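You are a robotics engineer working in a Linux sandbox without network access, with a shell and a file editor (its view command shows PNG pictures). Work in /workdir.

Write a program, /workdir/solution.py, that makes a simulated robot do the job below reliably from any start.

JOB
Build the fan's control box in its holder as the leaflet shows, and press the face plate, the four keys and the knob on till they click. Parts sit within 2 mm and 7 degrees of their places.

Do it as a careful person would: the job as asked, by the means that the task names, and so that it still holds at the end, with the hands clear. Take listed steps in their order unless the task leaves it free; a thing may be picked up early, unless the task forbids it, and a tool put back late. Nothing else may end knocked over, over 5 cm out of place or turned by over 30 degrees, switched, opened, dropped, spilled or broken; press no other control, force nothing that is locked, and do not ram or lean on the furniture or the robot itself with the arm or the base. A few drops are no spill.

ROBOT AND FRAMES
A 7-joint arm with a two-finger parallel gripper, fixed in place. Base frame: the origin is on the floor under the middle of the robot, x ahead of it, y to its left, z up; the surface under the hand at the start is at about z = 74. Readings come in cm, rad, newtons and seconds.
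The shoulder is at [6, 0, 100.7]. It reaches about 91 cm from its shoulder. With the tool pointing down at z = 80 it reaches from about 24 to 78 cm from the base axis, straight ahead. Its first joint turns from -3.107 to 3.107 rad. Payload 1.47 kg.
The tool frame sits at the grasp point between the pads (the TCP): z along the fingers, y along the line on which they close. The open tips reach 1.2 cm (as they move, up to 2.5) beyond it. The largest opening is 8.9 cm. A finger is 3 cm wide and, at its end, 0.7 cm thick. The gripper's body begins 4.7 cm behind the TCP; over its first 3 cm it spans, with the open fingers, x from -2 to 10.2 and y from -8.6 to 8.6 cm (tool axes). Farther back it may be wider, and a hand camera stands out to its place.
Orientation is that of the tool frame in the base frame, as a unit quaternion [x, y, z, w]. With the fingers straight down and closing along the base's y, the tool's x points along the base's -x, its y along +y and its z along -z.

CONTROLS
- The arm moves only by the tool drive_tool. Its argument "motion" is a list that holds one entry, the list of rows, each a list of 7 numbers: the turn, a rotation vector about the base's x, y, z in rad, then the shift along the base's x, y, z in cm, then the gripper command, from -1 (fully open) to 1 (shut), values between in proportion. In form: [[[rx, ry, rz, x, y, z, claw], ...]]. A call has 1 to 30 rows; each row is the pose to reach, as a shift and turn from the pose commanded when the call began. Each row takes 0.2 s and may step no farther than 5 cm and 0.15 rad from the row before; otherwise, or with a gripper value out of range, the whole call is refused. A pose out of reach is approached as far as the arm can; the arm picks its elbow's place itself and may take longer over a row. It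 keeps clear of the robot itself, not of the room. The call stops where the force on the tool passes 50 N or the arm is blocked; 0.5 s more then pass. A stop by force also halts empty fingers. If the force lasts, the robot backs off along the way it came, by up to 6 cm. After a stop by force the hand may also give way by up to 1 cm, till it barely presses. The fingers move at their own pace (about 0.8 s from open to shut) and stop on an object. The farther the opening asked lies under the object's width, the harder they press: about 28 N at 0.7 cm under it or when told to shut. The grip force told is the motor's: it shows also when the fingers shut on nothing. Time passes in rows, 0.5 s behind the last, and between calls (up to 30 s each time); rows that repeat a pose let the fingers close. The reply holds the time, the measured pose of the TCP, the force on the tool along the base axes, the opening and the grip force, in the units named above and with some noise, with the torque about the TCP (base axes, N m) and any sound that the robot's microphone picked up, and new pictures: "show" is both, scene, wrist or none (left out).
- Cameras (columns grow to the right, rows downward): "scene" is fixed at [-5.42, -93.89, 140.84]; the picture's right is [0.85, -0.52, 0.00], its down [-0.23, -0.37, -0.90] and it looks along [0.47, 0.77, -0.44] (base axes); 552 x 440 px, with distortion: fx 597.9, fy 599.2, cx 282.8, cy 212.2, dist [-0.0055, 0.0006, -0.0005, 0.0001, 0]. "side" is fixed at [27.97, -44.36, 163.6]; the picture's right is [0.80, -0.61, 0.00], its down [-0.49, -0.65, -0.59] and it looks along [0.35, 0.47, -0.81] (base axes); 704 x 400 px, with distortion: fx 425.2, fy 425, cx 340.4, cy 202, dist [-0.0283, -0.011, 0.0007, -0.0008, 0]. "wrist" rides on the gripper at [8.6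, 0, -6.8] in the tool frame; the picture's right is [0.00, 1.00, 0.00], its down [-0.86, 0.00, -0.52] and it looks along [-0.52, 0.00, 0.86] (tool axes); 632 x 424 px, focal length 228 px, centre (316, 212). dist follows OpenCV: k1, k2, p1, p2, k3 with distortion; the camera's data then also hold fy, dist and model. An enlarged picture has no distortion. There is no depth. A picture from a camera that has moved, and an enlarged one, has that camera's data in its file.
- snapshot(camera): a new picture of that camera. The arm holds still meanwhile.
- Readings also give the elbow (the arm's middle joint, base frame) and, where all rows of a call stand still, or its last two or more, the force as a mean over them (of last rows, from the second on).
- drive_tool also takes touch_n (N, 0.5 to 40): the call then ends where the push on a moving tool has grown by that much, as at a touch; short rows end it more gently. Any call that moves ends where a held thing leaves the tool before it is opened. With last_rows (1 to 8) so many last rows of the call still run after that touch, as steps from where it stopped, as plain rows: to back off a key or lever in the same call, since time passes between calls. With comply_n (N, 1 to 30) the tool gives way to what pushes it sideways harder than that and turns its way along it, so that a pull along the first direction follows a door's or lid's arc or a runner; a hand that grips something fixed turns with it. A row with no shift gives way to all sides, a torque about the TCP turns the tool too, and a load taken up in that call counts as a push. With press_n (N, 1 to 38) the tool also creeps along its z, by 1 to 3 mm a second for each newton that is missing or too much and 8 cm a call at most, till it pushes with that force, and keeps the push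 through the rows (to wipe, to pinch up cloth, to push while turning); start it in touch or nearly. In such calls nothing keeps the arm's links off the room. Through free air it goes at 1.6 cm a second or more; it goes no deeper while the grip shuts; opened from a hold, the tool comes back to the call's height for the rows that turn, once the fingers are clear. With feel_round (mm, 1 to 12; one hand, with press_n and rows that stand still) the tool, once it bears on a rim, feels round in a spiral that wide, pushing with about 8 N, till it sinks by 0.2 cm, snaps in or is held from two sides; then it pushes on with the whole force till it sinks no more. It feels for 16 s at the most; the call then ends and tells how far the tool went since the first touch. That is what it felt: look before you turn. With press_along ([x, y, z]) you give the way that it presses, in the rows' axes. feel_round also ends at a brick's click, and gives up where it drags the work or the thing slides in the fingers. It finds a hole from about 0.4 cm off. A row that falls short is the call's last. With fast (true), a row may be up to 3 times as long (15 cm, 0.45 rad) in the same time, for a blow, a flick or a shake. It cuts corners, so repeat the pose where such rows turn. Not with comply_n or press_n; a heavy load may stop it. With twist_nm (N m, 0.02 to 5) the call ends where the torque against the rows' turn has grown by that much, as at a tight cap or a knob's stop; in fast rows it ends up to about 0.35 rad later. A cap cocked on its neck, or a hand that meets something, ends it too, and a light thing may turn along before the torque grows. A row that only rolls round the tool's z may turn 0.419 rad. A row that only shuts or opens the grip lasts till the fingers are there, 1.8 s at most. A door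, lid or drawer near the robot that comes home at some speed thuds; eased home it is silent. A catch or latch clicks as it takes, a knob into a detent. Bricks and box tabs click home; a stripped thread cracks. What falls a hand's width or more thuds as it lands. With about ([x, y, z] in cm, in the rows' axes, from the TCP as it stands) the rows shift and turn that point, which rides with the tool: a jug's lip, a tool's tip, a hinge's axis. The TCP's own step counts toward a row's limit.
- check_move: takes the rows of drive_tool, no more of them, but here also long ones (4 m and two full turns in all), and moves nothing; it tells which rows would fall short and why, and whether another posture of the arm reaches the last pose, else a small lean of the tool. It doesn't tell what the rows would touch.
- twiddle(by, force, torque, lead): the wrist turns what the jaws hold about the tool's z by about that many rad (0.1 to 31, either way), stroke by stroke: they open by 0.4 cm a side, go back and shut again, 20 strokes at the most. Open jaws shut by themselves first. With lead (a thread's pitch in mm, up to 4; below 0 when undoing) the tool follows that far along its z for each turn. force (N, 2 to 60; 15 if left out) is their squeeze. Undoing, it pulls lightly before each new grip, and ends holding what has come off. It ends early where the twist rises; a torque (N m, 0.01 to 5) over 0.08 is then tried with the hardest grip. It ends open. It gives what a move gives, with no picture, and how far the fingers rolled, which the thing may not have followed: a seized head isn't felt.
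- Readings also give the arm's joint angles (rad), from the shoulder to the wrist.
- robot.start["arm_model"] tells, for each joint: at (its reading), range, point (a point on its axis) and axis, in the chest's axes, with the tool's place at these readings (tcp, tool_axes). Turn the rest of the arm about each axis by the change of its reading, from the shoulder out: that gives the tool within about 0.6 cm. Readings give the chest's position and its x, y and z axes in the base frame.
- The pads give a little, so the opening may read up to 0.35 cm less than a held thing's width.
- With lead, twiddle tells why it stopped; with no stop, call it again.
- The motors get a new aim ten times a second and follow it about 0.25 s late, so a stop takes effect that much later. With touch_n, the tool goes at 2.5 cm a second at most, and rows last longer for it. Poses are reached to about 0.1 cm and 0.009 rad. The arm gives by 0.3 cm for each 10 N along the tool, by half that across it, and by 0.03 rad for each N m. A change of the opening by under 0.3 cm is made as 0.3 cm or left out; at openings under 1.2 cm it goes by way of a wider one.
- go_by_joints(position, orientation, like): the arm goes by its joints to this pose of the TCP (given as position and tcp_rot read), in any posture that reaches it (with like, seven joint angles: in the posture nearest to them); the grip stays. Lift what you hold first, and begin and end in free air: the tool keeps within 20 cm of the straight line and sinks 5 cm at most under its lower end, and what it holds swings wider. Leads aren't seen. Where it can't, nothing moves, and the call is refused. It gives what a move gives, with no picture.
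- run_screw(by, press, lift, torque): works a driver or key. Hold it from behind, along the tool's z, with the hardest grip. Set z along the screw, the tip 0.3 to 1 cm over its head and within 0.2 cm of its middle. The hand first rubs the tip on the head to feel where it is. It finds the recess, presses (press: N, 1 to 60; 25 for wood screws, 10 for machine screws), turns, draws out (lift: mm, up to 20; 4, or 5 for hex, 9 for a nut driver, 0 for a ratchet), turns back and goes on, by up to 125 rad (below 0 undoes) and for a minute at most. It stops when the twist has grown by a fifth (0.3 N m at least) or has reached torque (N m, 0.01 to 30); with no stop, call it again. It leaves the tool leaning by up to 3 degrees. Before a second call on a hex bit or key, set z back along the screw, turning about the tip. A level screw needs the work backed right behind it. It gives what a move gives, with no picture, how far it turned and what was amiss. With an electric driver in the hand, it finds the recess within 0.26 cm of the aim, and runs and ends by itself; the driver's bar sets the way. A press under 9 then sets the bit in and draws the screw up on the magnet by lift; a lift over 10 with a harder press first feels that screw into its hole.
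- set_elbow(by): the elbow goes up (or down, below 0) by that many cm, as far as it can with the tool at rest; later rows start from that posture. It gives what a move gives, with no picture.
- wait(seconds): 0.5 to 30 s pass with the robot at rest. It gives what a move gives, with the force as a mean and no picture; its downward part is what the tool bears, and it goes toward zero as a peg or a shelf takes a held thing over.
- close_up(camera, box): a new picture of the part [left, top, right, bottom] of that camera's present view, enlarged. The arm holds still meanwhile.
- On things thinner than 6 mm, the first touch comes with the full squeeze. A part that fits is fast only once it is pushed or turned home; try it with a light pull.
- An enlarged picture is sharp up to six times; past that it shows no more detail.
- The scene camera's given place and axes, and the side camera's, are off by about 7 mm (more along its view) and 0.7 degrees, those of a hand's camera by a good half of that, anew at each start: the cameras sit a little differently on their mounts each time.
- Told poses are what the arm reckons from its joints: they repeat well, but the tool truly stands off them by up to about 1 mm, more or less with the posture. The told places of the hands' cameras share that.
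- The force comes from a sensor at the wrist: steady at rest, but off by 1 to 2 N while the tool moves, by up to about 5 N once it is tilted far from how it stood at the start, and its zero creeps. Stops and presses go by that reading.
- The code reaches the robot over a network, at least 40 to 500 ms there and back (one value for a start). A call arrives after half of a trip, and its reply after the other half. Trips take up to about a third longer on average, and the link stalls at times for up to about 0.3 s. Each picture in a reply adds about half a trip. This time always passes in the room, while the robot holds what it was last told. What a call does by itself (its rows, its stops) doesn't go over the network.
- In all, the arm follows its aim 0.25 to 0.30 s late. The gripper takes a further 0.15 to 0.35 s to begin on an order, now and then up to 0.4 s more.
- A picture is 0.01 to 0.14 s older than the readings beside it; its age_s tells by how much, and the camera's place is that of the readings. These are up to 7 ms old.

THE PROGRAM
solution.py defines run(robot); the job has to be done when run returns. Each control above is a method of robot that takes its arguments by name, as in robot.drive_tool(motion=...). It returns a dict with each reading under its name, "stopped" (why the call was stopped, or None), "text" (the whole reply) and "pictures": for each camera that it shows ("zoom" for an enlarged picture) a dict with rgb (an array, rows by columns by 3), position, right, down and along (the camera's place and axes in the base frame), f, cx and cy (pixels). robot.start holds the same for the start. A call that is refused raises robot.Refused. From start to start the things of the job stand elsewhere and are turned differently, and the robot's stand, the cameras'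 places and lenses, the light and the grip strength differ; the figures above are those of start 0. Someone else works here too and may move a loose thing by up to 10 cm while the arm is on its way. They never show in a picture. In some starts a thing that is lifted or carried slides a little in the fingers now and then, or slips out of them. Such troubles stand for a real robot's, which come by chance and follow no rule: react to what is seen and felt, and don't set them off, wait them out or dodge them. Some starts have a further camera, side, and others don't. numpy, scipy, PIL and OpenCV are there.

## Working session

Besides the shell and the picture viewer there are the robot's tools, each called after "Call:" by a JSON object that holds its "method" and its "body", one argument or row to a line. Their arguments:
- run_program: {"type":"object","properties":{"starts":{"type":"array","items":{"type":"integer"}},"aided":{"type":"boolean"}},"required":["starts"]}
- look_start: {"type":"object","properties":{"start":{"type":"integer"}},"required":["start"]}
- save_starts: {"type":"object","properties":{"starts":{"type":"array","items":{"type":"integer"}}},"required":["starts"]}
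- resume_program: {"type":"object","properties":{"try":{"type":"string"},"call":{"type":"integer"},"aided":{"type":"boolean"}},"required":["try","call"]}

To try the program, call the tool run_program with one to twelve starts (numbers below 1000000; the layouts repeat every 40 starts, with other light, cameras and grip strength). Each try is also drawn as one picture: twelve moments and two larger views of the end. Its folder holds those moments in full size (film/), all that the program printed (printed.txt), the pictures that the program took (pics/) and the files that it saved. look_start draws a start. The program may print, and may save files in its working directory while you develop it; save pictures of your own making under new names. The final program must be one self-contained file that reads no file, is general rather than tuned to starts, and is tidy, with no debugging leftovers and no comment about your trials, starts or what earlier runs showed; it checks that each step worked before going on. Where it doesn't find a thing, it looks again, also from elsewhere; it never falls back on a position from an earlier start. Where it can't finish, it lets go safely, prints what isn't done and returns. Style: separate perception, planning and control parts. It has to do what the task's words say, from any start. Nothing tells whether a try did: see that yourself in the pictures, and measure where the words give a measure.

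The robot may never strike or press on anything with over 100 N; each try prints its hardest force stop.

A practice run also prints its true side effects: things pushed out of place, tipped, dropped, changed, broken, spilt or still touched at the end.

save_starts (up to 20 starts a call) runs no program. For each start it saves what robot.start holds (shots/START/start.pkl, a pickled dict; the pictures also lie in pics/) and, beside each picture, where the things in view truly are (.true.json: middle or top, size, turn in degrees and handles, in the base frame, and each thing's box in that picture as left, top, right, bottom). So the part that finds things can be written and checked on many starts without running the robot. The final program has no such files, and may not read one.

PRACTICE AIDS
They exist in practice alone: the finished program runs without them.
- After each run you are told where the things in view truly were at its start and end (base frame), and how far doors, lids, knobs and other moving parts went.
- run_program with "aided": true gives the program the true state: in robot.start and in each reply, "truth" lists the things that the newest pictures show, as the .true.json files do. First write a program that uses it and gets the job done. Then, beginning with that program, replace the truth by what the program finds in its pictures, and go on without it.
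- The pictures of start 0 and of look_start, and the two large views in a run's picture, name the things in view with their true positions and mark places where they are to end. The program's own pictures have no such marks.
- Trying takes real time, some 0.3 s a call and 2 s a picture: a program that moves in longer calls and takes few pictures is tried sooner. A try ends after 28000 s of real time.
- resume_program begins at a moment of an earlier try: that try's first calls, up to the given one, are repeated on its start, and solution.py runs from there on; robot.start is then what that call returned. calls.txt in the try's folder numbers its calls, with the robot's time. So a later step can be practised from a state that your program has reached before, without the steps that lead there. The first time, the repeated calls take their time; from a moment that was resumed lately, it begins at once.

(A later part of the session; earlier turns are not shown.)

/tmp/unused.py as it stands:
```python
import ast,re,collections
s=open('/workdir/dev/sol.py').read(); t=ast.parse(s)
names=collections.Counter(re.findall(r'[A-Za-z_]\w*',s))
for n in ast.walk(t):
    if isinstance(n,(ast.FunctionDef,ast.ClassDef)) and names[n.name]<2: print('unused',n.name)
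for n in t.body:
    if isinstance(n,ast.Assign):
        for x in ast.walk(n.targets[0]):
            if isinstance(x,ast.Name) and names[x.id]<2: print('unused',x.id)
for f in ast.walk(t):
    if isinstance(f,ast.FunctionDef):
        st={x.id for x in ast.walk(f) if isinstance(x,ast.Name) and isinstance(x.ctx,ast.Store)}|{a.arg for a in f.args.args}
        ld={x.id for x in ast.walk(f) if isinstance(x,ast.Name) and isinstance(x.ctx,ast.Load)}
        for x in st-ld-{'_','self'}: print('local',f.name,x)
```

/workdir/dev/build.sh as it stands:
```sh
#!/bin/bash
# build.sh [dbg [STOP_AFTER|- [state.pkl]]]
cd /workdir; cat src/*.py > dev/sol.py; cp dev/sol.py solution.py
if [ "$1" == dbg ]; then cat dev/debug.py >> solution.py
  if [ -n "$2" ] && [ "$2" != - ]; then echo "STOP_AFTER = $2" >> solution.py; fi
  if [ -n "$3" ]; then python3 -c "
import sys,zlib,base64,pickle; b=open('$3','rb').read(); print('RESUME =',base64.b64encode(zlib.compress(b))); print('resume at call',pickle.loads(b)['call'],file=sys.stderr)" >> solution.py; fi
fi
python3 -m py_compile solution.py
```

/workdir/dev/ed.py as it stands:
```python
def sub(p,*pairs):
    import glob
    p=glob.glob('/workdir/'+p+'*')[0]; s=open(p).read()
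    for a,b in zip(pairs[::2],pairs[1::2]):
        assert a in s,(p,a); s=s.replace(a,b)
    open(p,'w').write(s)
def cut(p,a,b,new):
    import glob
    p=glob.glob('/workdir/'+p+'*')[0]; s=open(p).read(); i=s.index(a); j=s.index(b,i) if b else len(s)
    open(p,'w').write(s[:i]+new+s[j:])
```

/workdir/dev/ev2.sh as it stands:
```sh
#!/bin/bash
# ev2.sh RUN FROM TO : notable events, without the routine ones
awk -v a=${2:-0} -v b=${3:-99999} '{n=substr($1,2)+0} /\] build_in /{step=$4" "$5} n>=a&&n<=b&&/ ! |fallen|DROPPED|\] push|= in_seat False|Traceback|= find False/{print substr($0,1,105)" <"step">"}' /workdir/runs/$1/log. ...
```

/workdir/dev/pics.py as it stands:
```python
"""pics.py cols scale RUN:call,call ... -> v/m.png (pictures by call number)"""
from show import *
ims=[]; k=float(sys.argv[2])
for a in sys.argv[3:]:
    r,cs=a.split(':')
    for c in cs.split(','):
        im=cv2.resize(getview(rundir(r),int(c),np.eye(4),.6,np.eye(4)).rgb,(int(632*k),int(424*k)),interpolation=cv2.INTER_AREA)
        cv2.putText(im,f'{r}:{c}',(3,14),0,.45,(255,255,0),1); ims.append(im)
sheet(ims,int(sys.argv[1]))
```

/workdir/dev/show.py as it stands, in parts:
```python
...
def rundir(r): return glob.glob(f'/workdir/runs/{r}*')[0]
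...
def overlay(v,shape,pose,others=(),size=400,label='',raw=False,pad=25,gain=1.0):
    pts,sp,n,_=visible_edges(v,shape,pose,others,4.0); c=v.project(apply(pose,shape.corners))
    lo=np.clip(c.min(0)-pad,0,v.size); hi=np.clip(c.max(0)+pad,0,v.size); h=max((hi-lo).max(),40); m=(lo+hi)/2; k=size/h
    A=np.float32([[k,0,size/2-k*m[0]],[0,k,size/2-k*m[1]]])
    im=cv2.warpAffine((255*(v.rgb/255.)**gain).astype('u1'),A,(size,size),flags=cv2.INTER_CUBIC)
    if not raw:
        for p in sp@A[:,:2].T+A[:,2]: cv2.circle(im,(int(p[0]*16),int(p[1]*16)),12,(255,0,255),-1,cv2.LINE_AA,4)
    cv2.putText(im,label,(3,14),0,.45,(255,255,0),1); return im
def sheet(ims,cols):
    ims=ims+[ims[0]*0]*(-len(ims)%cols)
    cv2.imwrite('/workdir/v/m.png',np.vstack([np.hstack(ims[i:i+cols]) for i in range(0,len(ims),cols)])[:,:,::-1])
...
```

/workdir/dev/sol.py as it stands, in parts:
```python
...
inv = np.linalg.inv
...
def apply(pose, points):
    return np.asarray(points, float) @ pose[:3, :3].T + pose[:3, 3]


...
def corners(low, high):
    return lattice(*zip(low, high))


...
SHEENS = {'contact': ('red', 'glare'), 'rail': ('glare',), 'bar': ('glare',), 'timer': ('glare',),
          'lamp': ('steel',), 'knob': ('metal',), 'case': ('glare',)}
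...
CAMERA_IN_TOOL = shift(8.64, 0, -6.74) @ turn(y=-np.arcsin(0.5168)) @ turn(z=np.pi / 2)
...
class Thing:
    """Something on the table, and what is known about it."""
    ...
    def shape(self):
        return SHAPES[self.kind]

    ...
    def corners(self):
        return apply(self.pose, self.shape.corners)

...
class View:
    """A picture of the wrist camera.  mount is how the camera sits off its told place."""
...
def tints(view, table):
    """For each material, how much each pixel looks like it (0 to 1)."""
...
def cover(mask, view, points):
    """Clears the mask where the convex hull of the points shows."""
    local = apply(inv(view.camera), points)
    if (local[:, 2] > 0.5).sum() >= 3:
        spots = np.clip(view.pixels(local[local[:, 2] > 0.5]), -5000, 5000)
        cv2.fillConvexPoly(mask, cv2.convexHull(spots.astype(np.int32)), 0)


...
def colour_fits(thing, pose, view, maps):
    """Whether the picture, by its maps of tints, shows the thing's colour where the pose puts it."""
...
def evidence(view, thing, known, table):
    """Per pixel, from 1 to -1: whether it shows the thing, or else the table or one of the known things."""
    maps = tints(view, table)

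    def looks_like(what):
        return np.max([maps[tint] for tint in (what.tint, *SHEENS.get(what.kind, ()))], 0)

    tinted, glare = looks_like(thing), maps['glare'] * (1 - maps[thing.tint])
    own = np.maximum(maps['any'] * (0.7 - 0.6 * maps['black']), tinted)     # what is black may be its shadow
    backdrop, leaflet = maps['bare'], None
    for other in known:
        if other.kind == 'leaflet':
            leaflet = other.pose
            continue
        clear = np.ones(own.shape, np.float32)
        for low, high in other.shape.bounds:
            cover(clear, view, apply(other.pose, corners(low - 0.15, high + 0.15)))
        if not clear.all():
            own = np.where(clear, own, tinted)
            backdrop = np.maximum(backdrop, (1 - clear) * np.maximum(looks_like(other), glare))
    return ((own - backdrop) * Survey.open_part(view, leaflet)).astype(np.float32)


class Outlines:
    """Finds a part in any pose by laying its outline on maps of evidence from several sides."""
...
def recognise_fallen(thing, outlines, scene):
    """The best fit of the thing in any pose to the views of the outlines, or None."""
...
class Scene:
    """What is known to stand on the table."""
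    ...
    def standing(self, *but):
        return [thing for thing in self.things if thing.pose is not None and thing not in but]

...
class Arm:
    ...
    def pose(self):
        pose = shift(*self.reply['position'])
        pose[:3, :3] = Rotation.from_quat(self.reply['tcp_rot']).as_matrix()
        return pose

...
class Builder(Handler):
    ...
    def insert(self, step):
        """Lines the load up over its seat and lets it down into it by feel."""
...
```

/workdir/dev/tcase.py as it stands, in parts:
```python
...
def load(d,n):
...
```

```bash
cd /workdir; . dev/f.sh; f 036_start42 645 767 160 | grep -v drive | head -90; cat src/30_survey.py
```

```text
[645] DROPPED on
[652] recheck 
[652] search 
[652] find white key 
[652] = find False
[652] find white key 
[652] study white key (56.737,17.698,80.911|110.39 t-0.2,0.0)
[656] unwind
[658] UNWOUND [0.426, -0.253, 0.019, 2.211, 0.003, 1.183, -0.005]
[660] = study 0.0
[660] study white key (65.76,7.50,75.38| up[0. 1. 0.] z[ 1. -0. 0.])
[662] = study 0.0
[662] study white key (65.76,2.50,75.38| up[0. 1. 0.] z[ 1. -0. 0.])
[664] = study 0.0
[664] study white key (65.76,5.50,75.38| up[0. 1. 0.] z[ 1. -0. 0.])
[666] = study 0.0
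[666] study white key (58.25,-1.26,75.38| up[0. 1. 0.] z[ 0. -1. 0.])
[668] = study 0.0
[668] study white key (53.01,12.75,75.38| up[0. 1. 0.] z[ 1. -0. 0.])
[670] = study 0.0
[670] study white key (58.01,15.75,75.38| up[0. 1. 0.] z[ 1. -0. 0.])
[674] = study 0.0
[674] study white key (53.51,16.00,75.38| up[0. 1. 0.] z[ 1. -0. 0.])
[680] fallen None [676, 678, 680]
[680] = study 0.0
[680] study white key (58.250,20.500,74.076|-105.00)
[684] = study 0.0
[684] = find False
[685] overview
[703] = overview 
[703] search 
[703] find white key 
[703] = find False
[703] find white key 
[703] study white key (56.737,17.698,80.911|110.39 t-0.2,0.0)
[709] = study 0.0
[709] study white key (66.31,7.96,75.08| up[1. 0. 0.] z[ 0.26 -0.97 0. ])
[711] = study 0.0
[711] study white key (66.31,6.21,75.08| up[1. 0. 0.] z[ 0.26 -0.97 0. ])
[713] = study 0.0
[713] study white key (66.31,4.46,75.08| up[1. 0. 0.] z[ 0.26 -0.97 0. ])
[715] = study 0.0
[715] study white key (66.500,1.750,74.076|-105.00)
[717] = study 0.0
[717] study white key (54.01,14.75,75.38| up[0. 1. 0.] z[ 1. -0. 0.])
[723] fallen None [719, 721, 723]
[723] = study 0.0
[723] study white key (54.26,17.25,75.38| up[0. 1. 0.] z[ 1. -0. 0.])
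[729] fallen None [725, 727, 729]
[729] = study 0.0
[729] study white key (54.04,19.81,75.38| up[0. 1. 0.] z[0.97 0.26 0. ])
[735] fallen None [731, 733, 735]
[735] = study 0.0
[735] study white key (55.750,21.250,74.076|180.00)
[739] = study 0.0
[739] = find False
[739] ! build_in Stuck the white key was not found
[739] STATE 16 call 739 cpu 156 t 1686.6 MB 322
[739] build_in red key x-6.6
[739] pick red key grasp(-0.400,0.000,3.033|0.00) w2.6 o4.0
[740] look_over red key (48.937,-0.034,77.109|75.60)
[742] fit#569 look_over key v[742] (48.991,0.388,74.076|75.86) s0.98/0.98
[745] fit#570 pinpoint key v[742, 745] (49.060,0.404,74.038|75.79 t2.0,-0.7) s0.88/0.92
[745] fit#571 pinpoint key v[742, 745] (49.048,0.372,74.081|75.78) s0.98/0.99
[745] = look_over True
[745] lower_round red key grasp(-0.400,0.000,3.033|0.00) w2.6 o4.0
[747] = lower_round True
[749] fit#572 pick key v[749] (0.405,0.002,-3.016|-0.00 t0.0,-0.3) s0.75/0.71
[753] DROPPED on
[760] recheck 
[760] search 
[760] find white key 
[760] = find False
[760] find white key 
[760] study white key (56.737,17.698,80.911|110.39 t-0.2,0.0)
[766] fit#673 fallen white key c[58.2 19.7 79.7] up[ 0. 1. -0.] s0.72 true[-0.1 0. -0.1] tilt 90
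[766] = study 0.7200213917080139
[766] = find True
[766] find red key 
[766] = find False
[766] find red key 
[766] study red key (56.675,20.043,80.982|-69.89 t-0.1,0.0)
# ======================================================================================
# Perception: finding the things on the table by their colour and size
# ======================================================================================

def chroma(rgb):
    """Per pixel: red and blue against green (as logarithms), and the brightness."""
    smooth = cv2.GaussianBlur(rgb.astype(np.float32), (0, 0), 0.8) + 3
    logs = np.log(smooth)
    return logs[..., 0] - logs[..., 1], logs[..., 2] - logs[..., 1], smooth.max(2)


def table_colour(views):
    """The chroma of the green table top, which serves as the white balance."""
    red, blue, bright = np.concatenate([np.reshape(chroma(view.rgb[::3, ::3]), (3, -1)) for view in views], 1)
    green = (red < -0.06) & (blue < -0.05) & (blue > -0.45) & (bright > 50)
    return np.median(red[green]), np.median(blue[green])


def tints(view, table):
    """For each material, how much each pixel looks like it (0 to 1)."""
    red, blue, bright = chroma(view.rgb)
    red, blue = red - table[0], blue - table[1]

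    def near(r, b, inner, outer):
        return ramp(np.hypot(red - r, blue - b), outer, inner)

    green = near(0, 0, 0.08, 0.15)
    lit = bright[green > 0.9]
    level = np.percentile(lit, 60) if len(lit) > 2000 else 125.0
    shrink = 57 / view.f    # the backdrop is taken over the same angle at any enlargement
    backdrop = cv2.resize(np.where(green > 0.5, bright, np.minimum(bright, level)), None, fx=shrink, fy=shrink)
    backdrop = cv2.resize(cv2.medianBlur(backdrop.clip(0, 255).astype(np.uint8), 15), tuple(view.size))
    grey = near(0.18, 0.16, 0.09, 0.15)
    black = np.maximum(ramp(bright / np.maximum(backdrop, 0.4 * level), 0.7, 0.5),
                       grey * ramp(bright / level, 0.85, 0.65)) * near(0.1, 0.1, 0.25, 0.35)
    light = ramp(bright / level, 0.3, 0.5)
    return {
        'table': green * (1 - black),
        'bare': green * ramp(bright / np.maximum(backdrop, 1), 0.68, 0.88),     # neither shaded nor mirrored
        'any': 1 - green * (1 - black),
        'glare': ramp(bright, 235, 250),
        'black': black,
        'metal': np.maximum(grey, black),
        'steel': grey * light,
        'white': near(0.19, 0.15, 0.1, 0.16) * ramp(bright / np.maximum(backdrop, 1), 0.9, 1.25),
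        'cream': near(0.24, 0.03, 0.08, 0.14) * light,
        'paper': near(0.22, 0.08, 0.12, 0.18) * light,
        'grey': near(0.1, 0.24, 0.07, 0.14) * light,
        'wood': near(0.4, -0.17, 0.12, 0.2),
        'rack': ramp(red, 0.15, 0.25) * ramp(blue, -0.02, -0.1),
        'red': ramp(red, 0.45, 0.7) * ramp(blue, -0.2, -0.05),
        'orange': ramp(red, 0.45, 0.6) * ramp(blue, -0.15, -0.3),
        'yellow': ramp(blue, -0.25, -0.4) * ramp(red, 0.55, 0.42),
        'blue': ramp(blue - red, 0.3, 0.5) * ramp(blue, 0.25, 0.4),
    }


def cover(mask, view, points):
    """Clears the mask where the convex hull of the points shows."""
    local = apply(inv(view.camera), points)
    if (local[:, 2] > 0.5).sum() >= 3:
        spots = np.clip(view.pixels(local[local[:, 2] > 0.5]), -5000, 5000)
        cv2.fillConvexPoly(mask, cv2.convexHull(spots.astype(np.int32)), 0)


class Survey:
    """Maps of the table from above, merged from several views, and the search for things in them."""

    CELL = 0.25
    XS, YS = np.arange(16, 104, CELL), np.arange(-64, 76, CELL)

    def __init__(self, views, table, table_z, leaflet=None):
        self.views, self.table_z = views, table_z
        self.weights = [self.open_part(view, leaflet) * self.steepness(view) for view in views]
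        self.tints = [{tint: (255 * weight * share).astype(np.uint8) for tint, share in tints(view, table).items()}
                      for view, weight in zip(views, self.weights)]
        self.grid = np.stack(np.meshgrid(self.XS, self.YS, [0.0], indexing='ij'), -1)[:, :, 0]
        self.layers = {}
        self.top = self.table_top()
        self.free = self.top.copy()
        if leaflet is not None:
            self.claim(SHAPES['leaflet'], leaflet, 0.8)

    @staticmethod
    def steepness(view):
        """How much each pixel counts: the more, the more nearly it looks straight down."""
        spots = np.stack(np.meshgrid(*(np.arange(n) for n in view.size)), -1)
        rays = np.dstack([(spots - view.centre) / view.f, np.ones(spots.shape[:2])]) @ view.camera[:3, :3].T
        return ((np.minimum(rays[..., 2], 0) ** 2 / (rays ** 2).sum(-1)) ** 2).astype(np.float32)

    @staticmethod
    def open_part(view, leaflet):
        mask = np.ones(view.rgb.shape[:2], np.float32)
        for low, high in view.hand.fingers:
            cover(mask, view, apply(view.tool, corners(low - 0.25, high + 0.25)))
        cover(mask, view, apply(view.tool, corners((-2, -9, -5.5), (2.2, 9, -4.0))))
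        if leaflet is not None:
            face = [(x, 0.51 * z, z) for x in (-21.8, 21.8) for z in np.linspace(0, 26.5, 12)]
            cover(mask, view, apply(leaflet, face + [(x, 16, 0) for x in (-21.8, 21.8)]))
        return mask

    def spread(self, pictures, height):
        """The sum of one picture for each view, as they fall on the map at that height."""
        cells = np.array([[0, self.CELL, self.XS[0]], [self.CELL, 0, self.YS[0]],
                          [0, 0, self.table_z + height], [0, 0, 1]])
        total = 0
        for view, picture in zip(self.views, pictures):
            lens = np.array([[view.f, 0, view.centre[0], 0], [0, view.f, view.centre[1], 0], [0, 0, 1, 0]])
            total += cv2.warpPerspective(picture.astype(np.float32), lens @ inv(view.camera) @ cells,
                                         (len(self.YS), len(self.XS)), flags=cv2.INTER_LINEAR | cv2.WARP_INVERSE_MAP)
        return total

    def layer(self, tint, height):
        if (tint, height) not in self.layers:
            self.layers[tint, height] = (self.spread([maps[tint] for maps in self.tints], height) / 255
                                         / (self.spread(self.weights, height) + 0.01))
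        return self.layers[tint, height]

    def table_top(self):
        """The cells that lie well inside the green table top."""
        green = (cv2.GaussianBlur(self.layer('table', 0), (0, 0), 0.5 / self.CELL) > 0.6).astype(np.uint8)
        green = cv2.morphologyEx(green, cv2.MORPH_OPEN, np.ones((9, 9), np.uint8))
        outlines = cv2.findContours(green, cv2.RETR_EXTERNAL, cv2.CHAIN_APPROX_SIMPLE)[0]
        large = [outline for outline in outlines if cv2.contourArea(outline) * self.CELL ** 2 > 150]
        top = np.zeros(green.shape, np.float32)
        if large:
            cv2.fillConvexPoly(top, cv2.convexHull(np.concatenate(large)), 1)
        return cv2.erode(top, np.ones((21, 21), np.uint8), borderValue=0)

    def mean_over(self, layer, length, width, yaw, band=None):
        """The layer's mean over a rectangle (a disc if yaw is None), or over a band round it."""
        half = int((np.hypot(length, width) / 2 + (band[1] if band else 0) * 1.5) / self.CELL) + 1
        x, y = np.mgrid[-half:half + 1, -half:half + 1] * self.CELL
        if yaw is None:
            beyond = np.hypot(x, y) - length / 2
        else:
            c, s = np.cos(yaw), np.sin(yaw)
            beyond = np.maximum(np.abs(x * c + y * s) - length / 2, np.abs(y * c - x * s) - width / 2)
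        kernel = (beyond > band[0]) & (beyond <= band[1]) if band else ramp(beyond, self.CELL / 2, -self.CELL / 2)
        return cv2.filter2D(layer, -1, (kernel / kernel.sum()).astype(np.float32))

    def peaks(self, scores, yaws, count, least, apart=(1.5, 1.5)):
        """The best places in score maps, one map for each yaw: a list of (score, pose)."""
        best, which = np.max(scores, 0) * self.free, np.argmax(scores, 0)
        found = []
        while len(found) < count and best.max() > least:
            i, j = np.unravel_index(best.argmax(), best.shape)
            pose = place(self.XS[i], self.YS[j], self.table_z, yaws[which[i, j]] or 0.0)
            found.append((best[i, j], pose))
            best[(np.abs(apply(inv(pose), self.grid)[..., :2]) < apart).all(-1)] = 0
        return found

    def patches(self, tint, height, length, width=None, count=3, least=0.25, blind=0.0):
        """Places of a rectangle (a disc without width) of a tint; blind is the share for just not being table."""
        layer = (1 - blind) * self.layer(tint, height) + blind * self.layer('any', height)
        yaws = [None] if width is None else list(np.arange(0, 180, 5 if length > 5 else 15) * DEG)
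        width = width or length
        scores = [self.mean_over(layer, length, width, yaw) - self.mean_over(layer, length, width, yaw, (0.4, 1.1))
                  for yaw in yaws]
        return self.peaks(scores, yaws, count, least, (max(length, 1.5), max(width, 1.5)))

    def posts(self, count):
        """Places of upright stems: black all the way up, and thin."""
        layers = [self.layer('black', height) for height in (1.3, 2.2, 3.2)]
        inside = np.mean([self.mean_over(layer, 0.7, 0.7, None) for layer in layers], 0)
        around = np.mean([self.mean_over(layer, 1.0, 1.0, None, (0.5, 1.1)) for layer in layers], 0)
        return self.peaks([inside - around], [None], count, 0.25)

    def leaflet(self):
        """The leaflet's pose, from its lower edge: paper behind it, none in front of it or beside it."""
        paper = self.layer('paper', 0)
        yaws = list(np.arange(-135, -44, 1.5) * DEG)
        scores = []
        for yaw in yaws:
            strip = self.mean_over(paper, 42, 2, yaw)
            behind = np.array([-np.sin(yaw), np.cos(yaw)]) / self.CELL
            front, back = (cv2.warpAffine(strip, np.float32([[1, 0, k * behind[1]], [0, 1, k * behind[0]]]),
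                                          strip.shape[::-1]) for k in (1.2, -1.2))
            scores.append(back - front)
        found = self.peaks(scores, yaws, 1, 0.35)
        return found[0][1] if found else None

    def footprint(self, shape, pose, margin):
        local = apply(inv(pose), self.grid + apply(pose, shape.middle)[2] * UP)
        return ((local > shape.low - margin) & (local < shape.high + margin)).all(-1)

    @classmethod
    def cells(cls, points):
        """The map's indices for points."""
        return tuple(np.clip(np.searchsorted(axis, points[:, k]), 0, len(axis) - 1)
                     for k, axis in enumerate((cls.XS, cls.YS)))

    def claim(self, shape, pose, margin=None):
        """Rules out a thing's footprint for the searches that follow; a tall thing smears farther on the map."""
        margin = 0.2 + 0.27 * np.ptp(apply(pose, shape.corners)[:, 2]) if margin is None else margin
        self.free[self.footprint(shape, pose, margin)] = 0

    def candidates(self, thing):
        """Likely poses of a thing that stands the right way up, best first."""
        length, width, height = thing.shape.size
        if thing.kind == 'stem':
            found = self.posts(3)
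        elif thing.kind == 'lamp':
            found = self.patches('orange', 2.8, 0.8, least=0.15)
        elif thing.kind == 'key':
            found = self.patches(thing.tint, 1.3, 2.2)
        elif thing.symmetry == 0:
            found = self.patches('metal', 2.2 if thing.kind == 'timer' else 1.3, length)
        else:
            found = self.patches(thing.tint, 0.6 if height < 1 else 1.3, length, width, least=0.2)
        return [pose for _, pose in found]

    def fallen(self, thing, near, blind):
        """Likely poses of a thing that may lie on any face, best and nearest to a point first."""
        found = []
        for face in [UP, *TUMBLES.get(thing.kind, [])]:
            sizes = np.ptp(apply(thing.shape.laid(face, (0, 0), 0), thing.shape.corners), axis=0)
            length, width = (1.2, 0.9) if thing.kind == 'lamp' and not blind else sorted(sizes[:2], reverse=True)
            tint = 'metal' if thing.kind == 'knob' else thing.tint
            for score, pose in self.patches(tint, round(0.75 * sizes[2], 1), length, max(width, 0.7), 4, 0.12, blind):
                yaw = yaw_of(pose) + (sizes[1] > sizes[0]) * np.pi / 2
                merit = score - 0.01 * level_distance(pose[:3, 3], near)
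                found.append((merit, thing.shape.laid(face, pose[:3, 3], self.table_z, yaw)))
        poses = []
        for _, pose in sorted(found, key=lambda entry: -entry[0]):
            middle = apply(pose, thing.shape.middle)
            if all(level_distance(middle, apply(other, thing.shape.middle)) > 1.5 for other in poses):
                poses.append(pose)
        return poses[:4]
```

```bash
cd /workdir; python3 dev/pics.py 3 0.66 036_start42:$(grep -E "close_up" runs/036_start42/calls.txt | awk '($1>652 && $1<=660)||($1>703&&$1<=709)||($1>760&&$1<=766)||($1>680&&$1<=684){print $1}' | paste -sd,)
```

```text
(no output)
```

View /workdir/v/m.png

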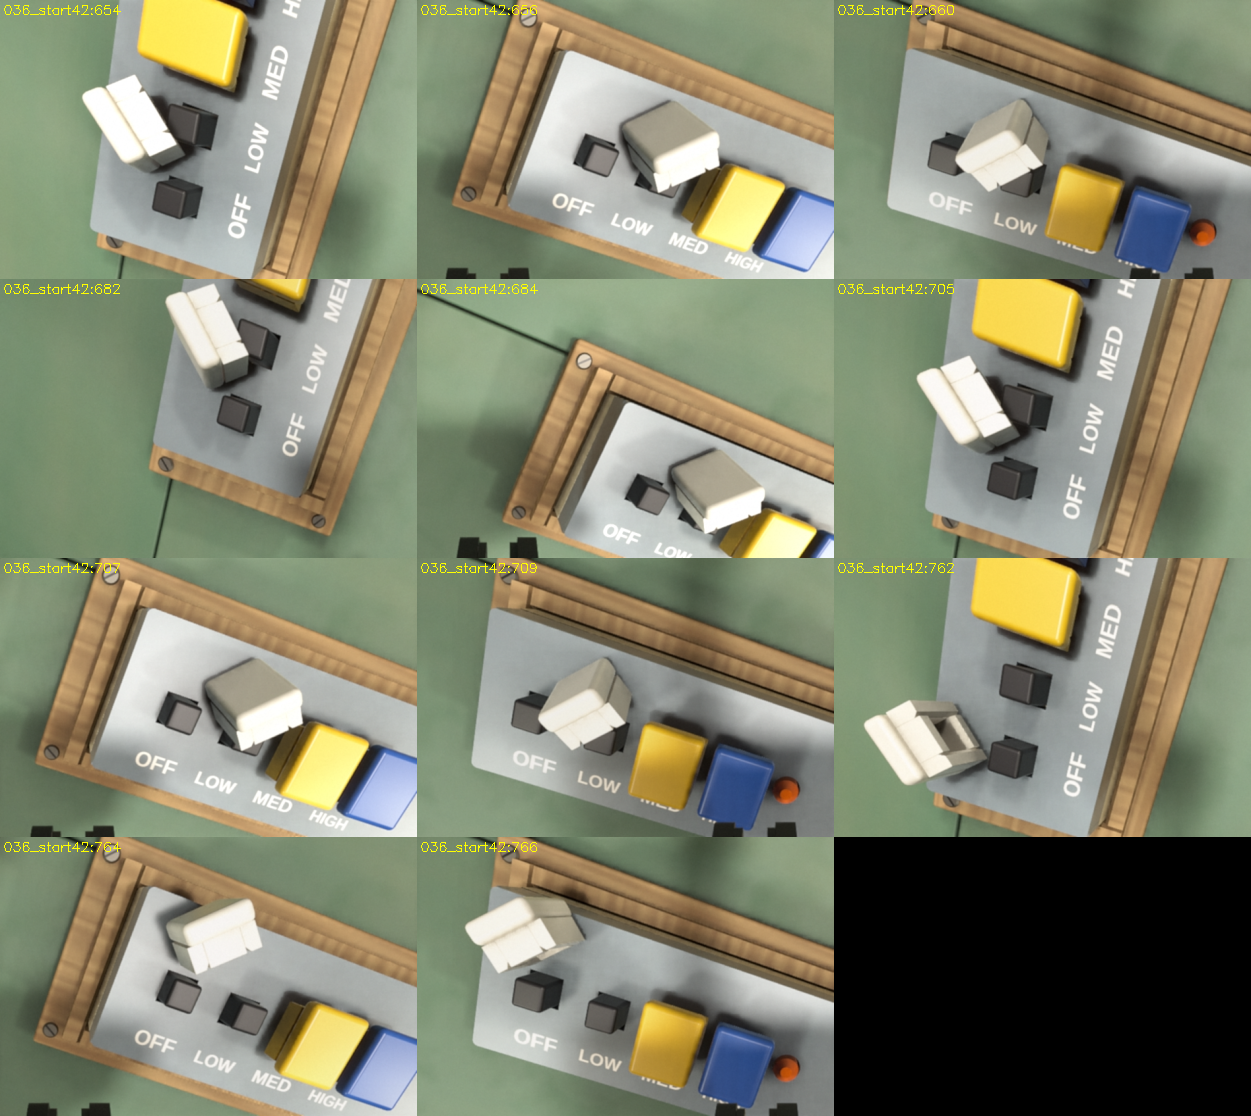

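```bash
cd /workdir; cat > /tmp/t.py <<'E'
import sys; sys.path.insert(0,'/workdir/dev')
from show import *
import sol
d=rundir('036_start42'); st=pickle.load(open(d+'/state15.pkl','rb'))
calls=[int(l.split()[0]) for l in open(d+'/calls.txt') if 'snapshot' in l or 'close_up' in l]
fs=sorted((x for x in glob.glob(f'{d}/pics/*.png') if 'zoom' in x or 'wrist' in x),key=lambda x:int(x.split('/')[-1].split('_')[0]))
def gv(i):
    f=dict(zip(calls[::-1],fs[::-1]))[i]; c=json.load(open(f[:-4]+'.json')); c['rgb']=cv2.imread(f)[:,:,::-1].copy()
    v=View(c,np.eye(4),0.6,st['mount']); v.tool=v.told@inv(CAMERA_IN_TOOL); v.id=i; return v
ims=[]
for ids in ([654,656,660],[705,707,709]):
  V=[gv(i) for i in ids]
  for extra in (('steel',),('steel','paper')):
    sol.SHEENS['white key']=extra
    sc=Scene(st['z']); sc.things=[Thing(**t) for t in st['things']]; sc.top=st['top']
    thing=next(t for t in sc.things if t.name=='white key'); thing.pose=None
    spot=np.array([56.737,17.698,st['z']+1.2])
    maps=[evidence(v,thing,sc.standing(thing),st['table']) for v in V]
    o=Outlines(thing.shape,V,maps,spot,3.0,st['z']); print(len(o.centres))
    fit=recognise_fallen(thing,o,sc); print(extra,fit and (apply(fit.pose,thing.shape.middle),fit.pose[2,:3],fit.strength, colour_fits(thing, fit.pose, V[0], tints(V[0], st['table']))))
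    if fit: ims+=[overlay(v,thing.shape,fit.pose,[],200,'',pad=40,gain=.7) for v in V]
    else: ims+=[np.zeros((200,200,3),'u1')]*3
    ims+=[np.dstack([cv2.resize(((m+1)*127).astype('u1'),(200,200))]*3) for m in maps]
sheet(ims,6)
E
sed -i 's/SHEENS.get(what.kind, ())/SHEENS.get(what.name, ())/' src/35*; dev/build.sh; python3 /tmp/t.py
```

```text
5778
('steel',) None
5927
('steel', 'paper') None
6152
('steel',) None
6339
('steel', 'paper') None
```

View /workdir/v/m.png

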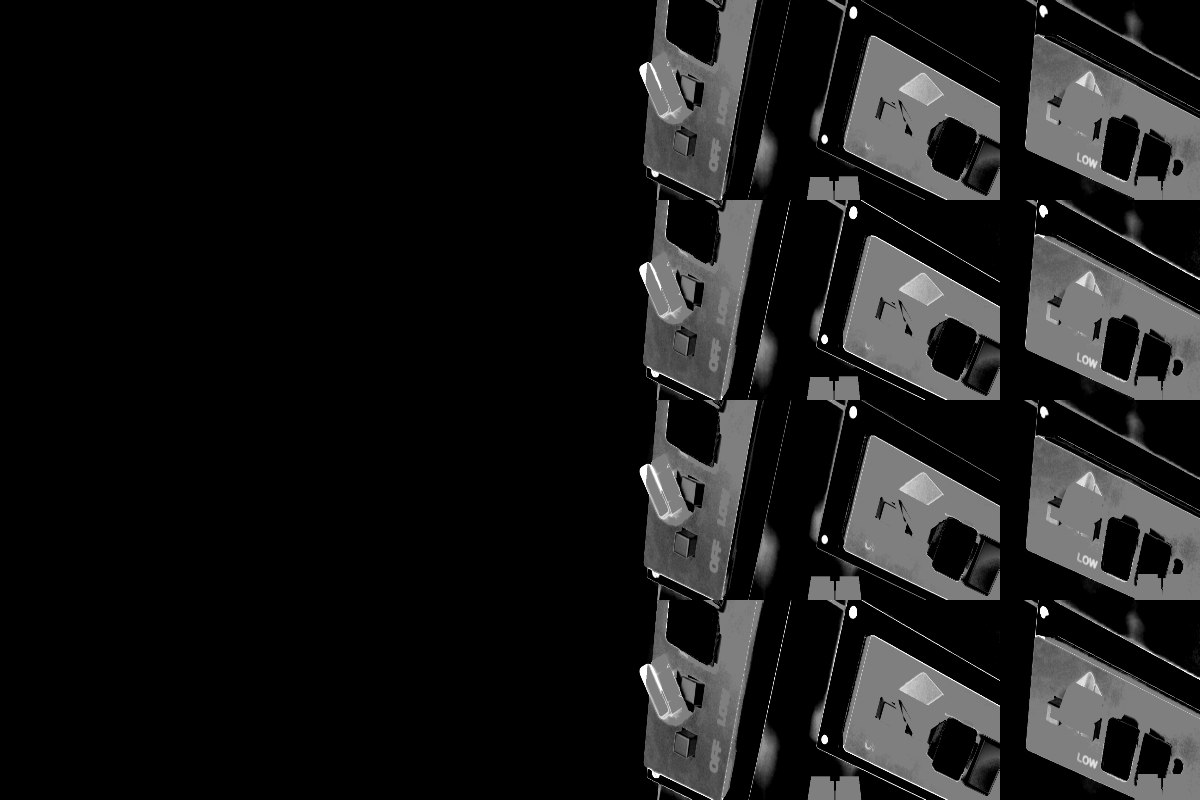

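```bash
cd /workdir; cat > /tmp/e.py <<'E'
import sys; sys.path.insert(0,'/workdir/dev')
from ed import *
sub('src/35', '''    backdrop, leaflet = maps['bare'], None
''', '''    backdrop, leaflet = maps['bare'], None
    lid = next((other.corners[:, 2].max() for other in known if other.kind == 'plate' and other.built_in), 0)
''',
'''        for low, high in other.shape.bounds:
            cover(clear, view, apply(other.pose, corners(low - 0.15, high + 0.15)))
''','''        floor = lid if other.built_in and other.kind != 'plate' else 0
        for low, high in other.shape.bounds:
            box = apply(other.pose, corners(low - 0.15, high + 0.15))
            if box[:, 2].max() > floor:
                cover(clear, view, np.maximum(box, (-np.inf, -np.inf, floor)))
''')
E
python3 /tmp/e.py; dev/build.sh; sed -i "s/for extra in (('steel',),('steel','paper')):/for extra in ((),('steel',)):/" /tmp/t.py; python3 /tmp/t.py
```

```text
6378
() (array([57.22627807, 17.68559701, 79.59351353]), array([0.00917857, 0.93212943, 0.36200895]), np.float64(0.7220337944906058), True)
34225
('steel',) (array([57.22610842, 17.68580833, 79.59333841]), array([0.01011603, 0.9320814 , 0.36210762]), np.float64(0.7291974605337086), True)
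6623
() (array([57.22240396, 17.71645248, 79.56069083]), array([0.01239461, 0.92935958, 0.36896767]), np.float64(0.7234799785234808), True)
34128
('steel',) (array([57.22236775, 17.71650632, 79.56059572]), array([0.0125058 , 0.92930313, 0.36910607]), np.float64(0.7204550837083553), True)
```

View /workdir/v/m.png

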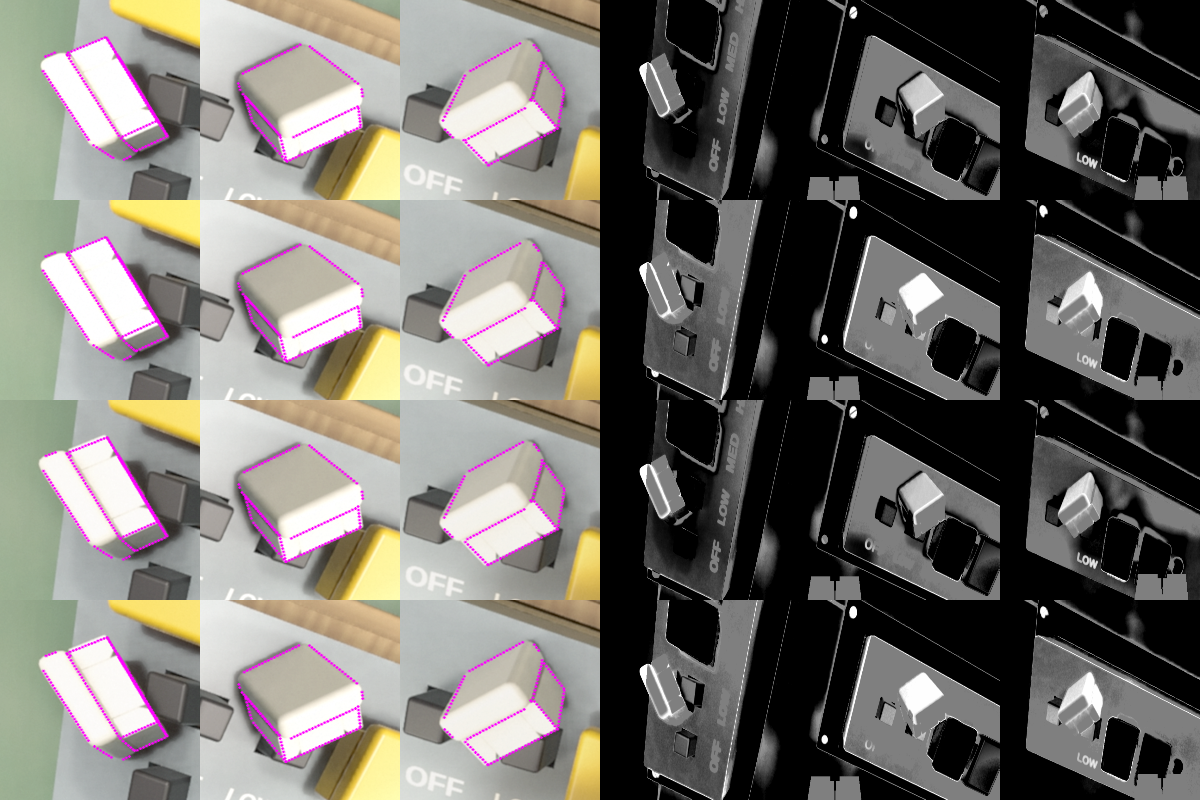

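```bash
cd /workdir; sed -i 's/SHEENS.get(what.name, ())/SHEENS.get(what.kind, ())/' src/35*; dev/build.sh; dev/ev2.sh 036_start42 1083 9999 | cut -c1-170 | tail -40
```

```text
[1180] = find False <key x-6.6>
[1237] ! insert Setback the red key does not go in <key x-6.6>
[1253] = find False <key x-6.6>
[1271] = find False <key x-6.6>
[1330] ! insert Setback the red key does not go in <key x-6.6>
[1346] = find False <key x-6.6>
[1366] = find False <key x-6.6>
[1423] ! insert Setback the red key does not go in <key x-6.6>
[1439] = find False <key x-6.6>
[1459] = find False <key x-6.6>
[1518] ! insert Setback the red key does not go in <key x-6.6>
[1534] = find False <key x-6.6>
[1552] = find False <key x-6.6>
[1612] ! insert Setback the red key does not go in <key x-6.6>
[1628] = find False <key x-6.6>
[1646] = find False <key x-6.6>
[1706] ! insert Setback the red key does not go in <key x-6.6>
[1722] = find False <key x-6.6>
[1740] fallen None [1736, 1738, 1740] <key x-6.6>
[1744] = find False <key x-6.6>
[1801] ! insert Setback the red key does not go in <key x-6.6>
[1817] = find False <key x-6.6>
[1835] = find False <key x-6.6>
[1890] ! insert Setback the red key does not go in <key x-6.6>
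[1908] = find False <key x-6.6>
[1926] = find False <key x-6.6>
[1983] ! insert Setback the red key does not go in <key x-6.6>
[1999] = find False <key x-6.6>
[2017] = find False <key x-6.6>
[2072] ! insert Setback the red key does not go in <key x-6.6>
[2088] = find False <key x-6.6>
[2108] = find False <key x-6.6>
[2166] ! insert Setback the red key does not go in <key x-6.6>
[2166] ! build_in Stuck the red key does not go in <key x-6.6>
[2208] DROPPED on <knob x5.8>
[2215] = find False <knob x5.8>
[2221] fallen None [2217, 2219, 2221] <knob x5.8>
[2235] #1473 knob c[57.3 7.3 80. ] up[0. 0.61 0.8 ] s0.75 None <knob x5.8>
[2235] = find False <knob x5.8>
[2253] = find False <knob x5.8>
```

```bash
cd /workdir; dev/build.sh dbg; awk 'length>120' dev/sol.py; python3 /tmp/unused.py
```

```text
(no output)
```

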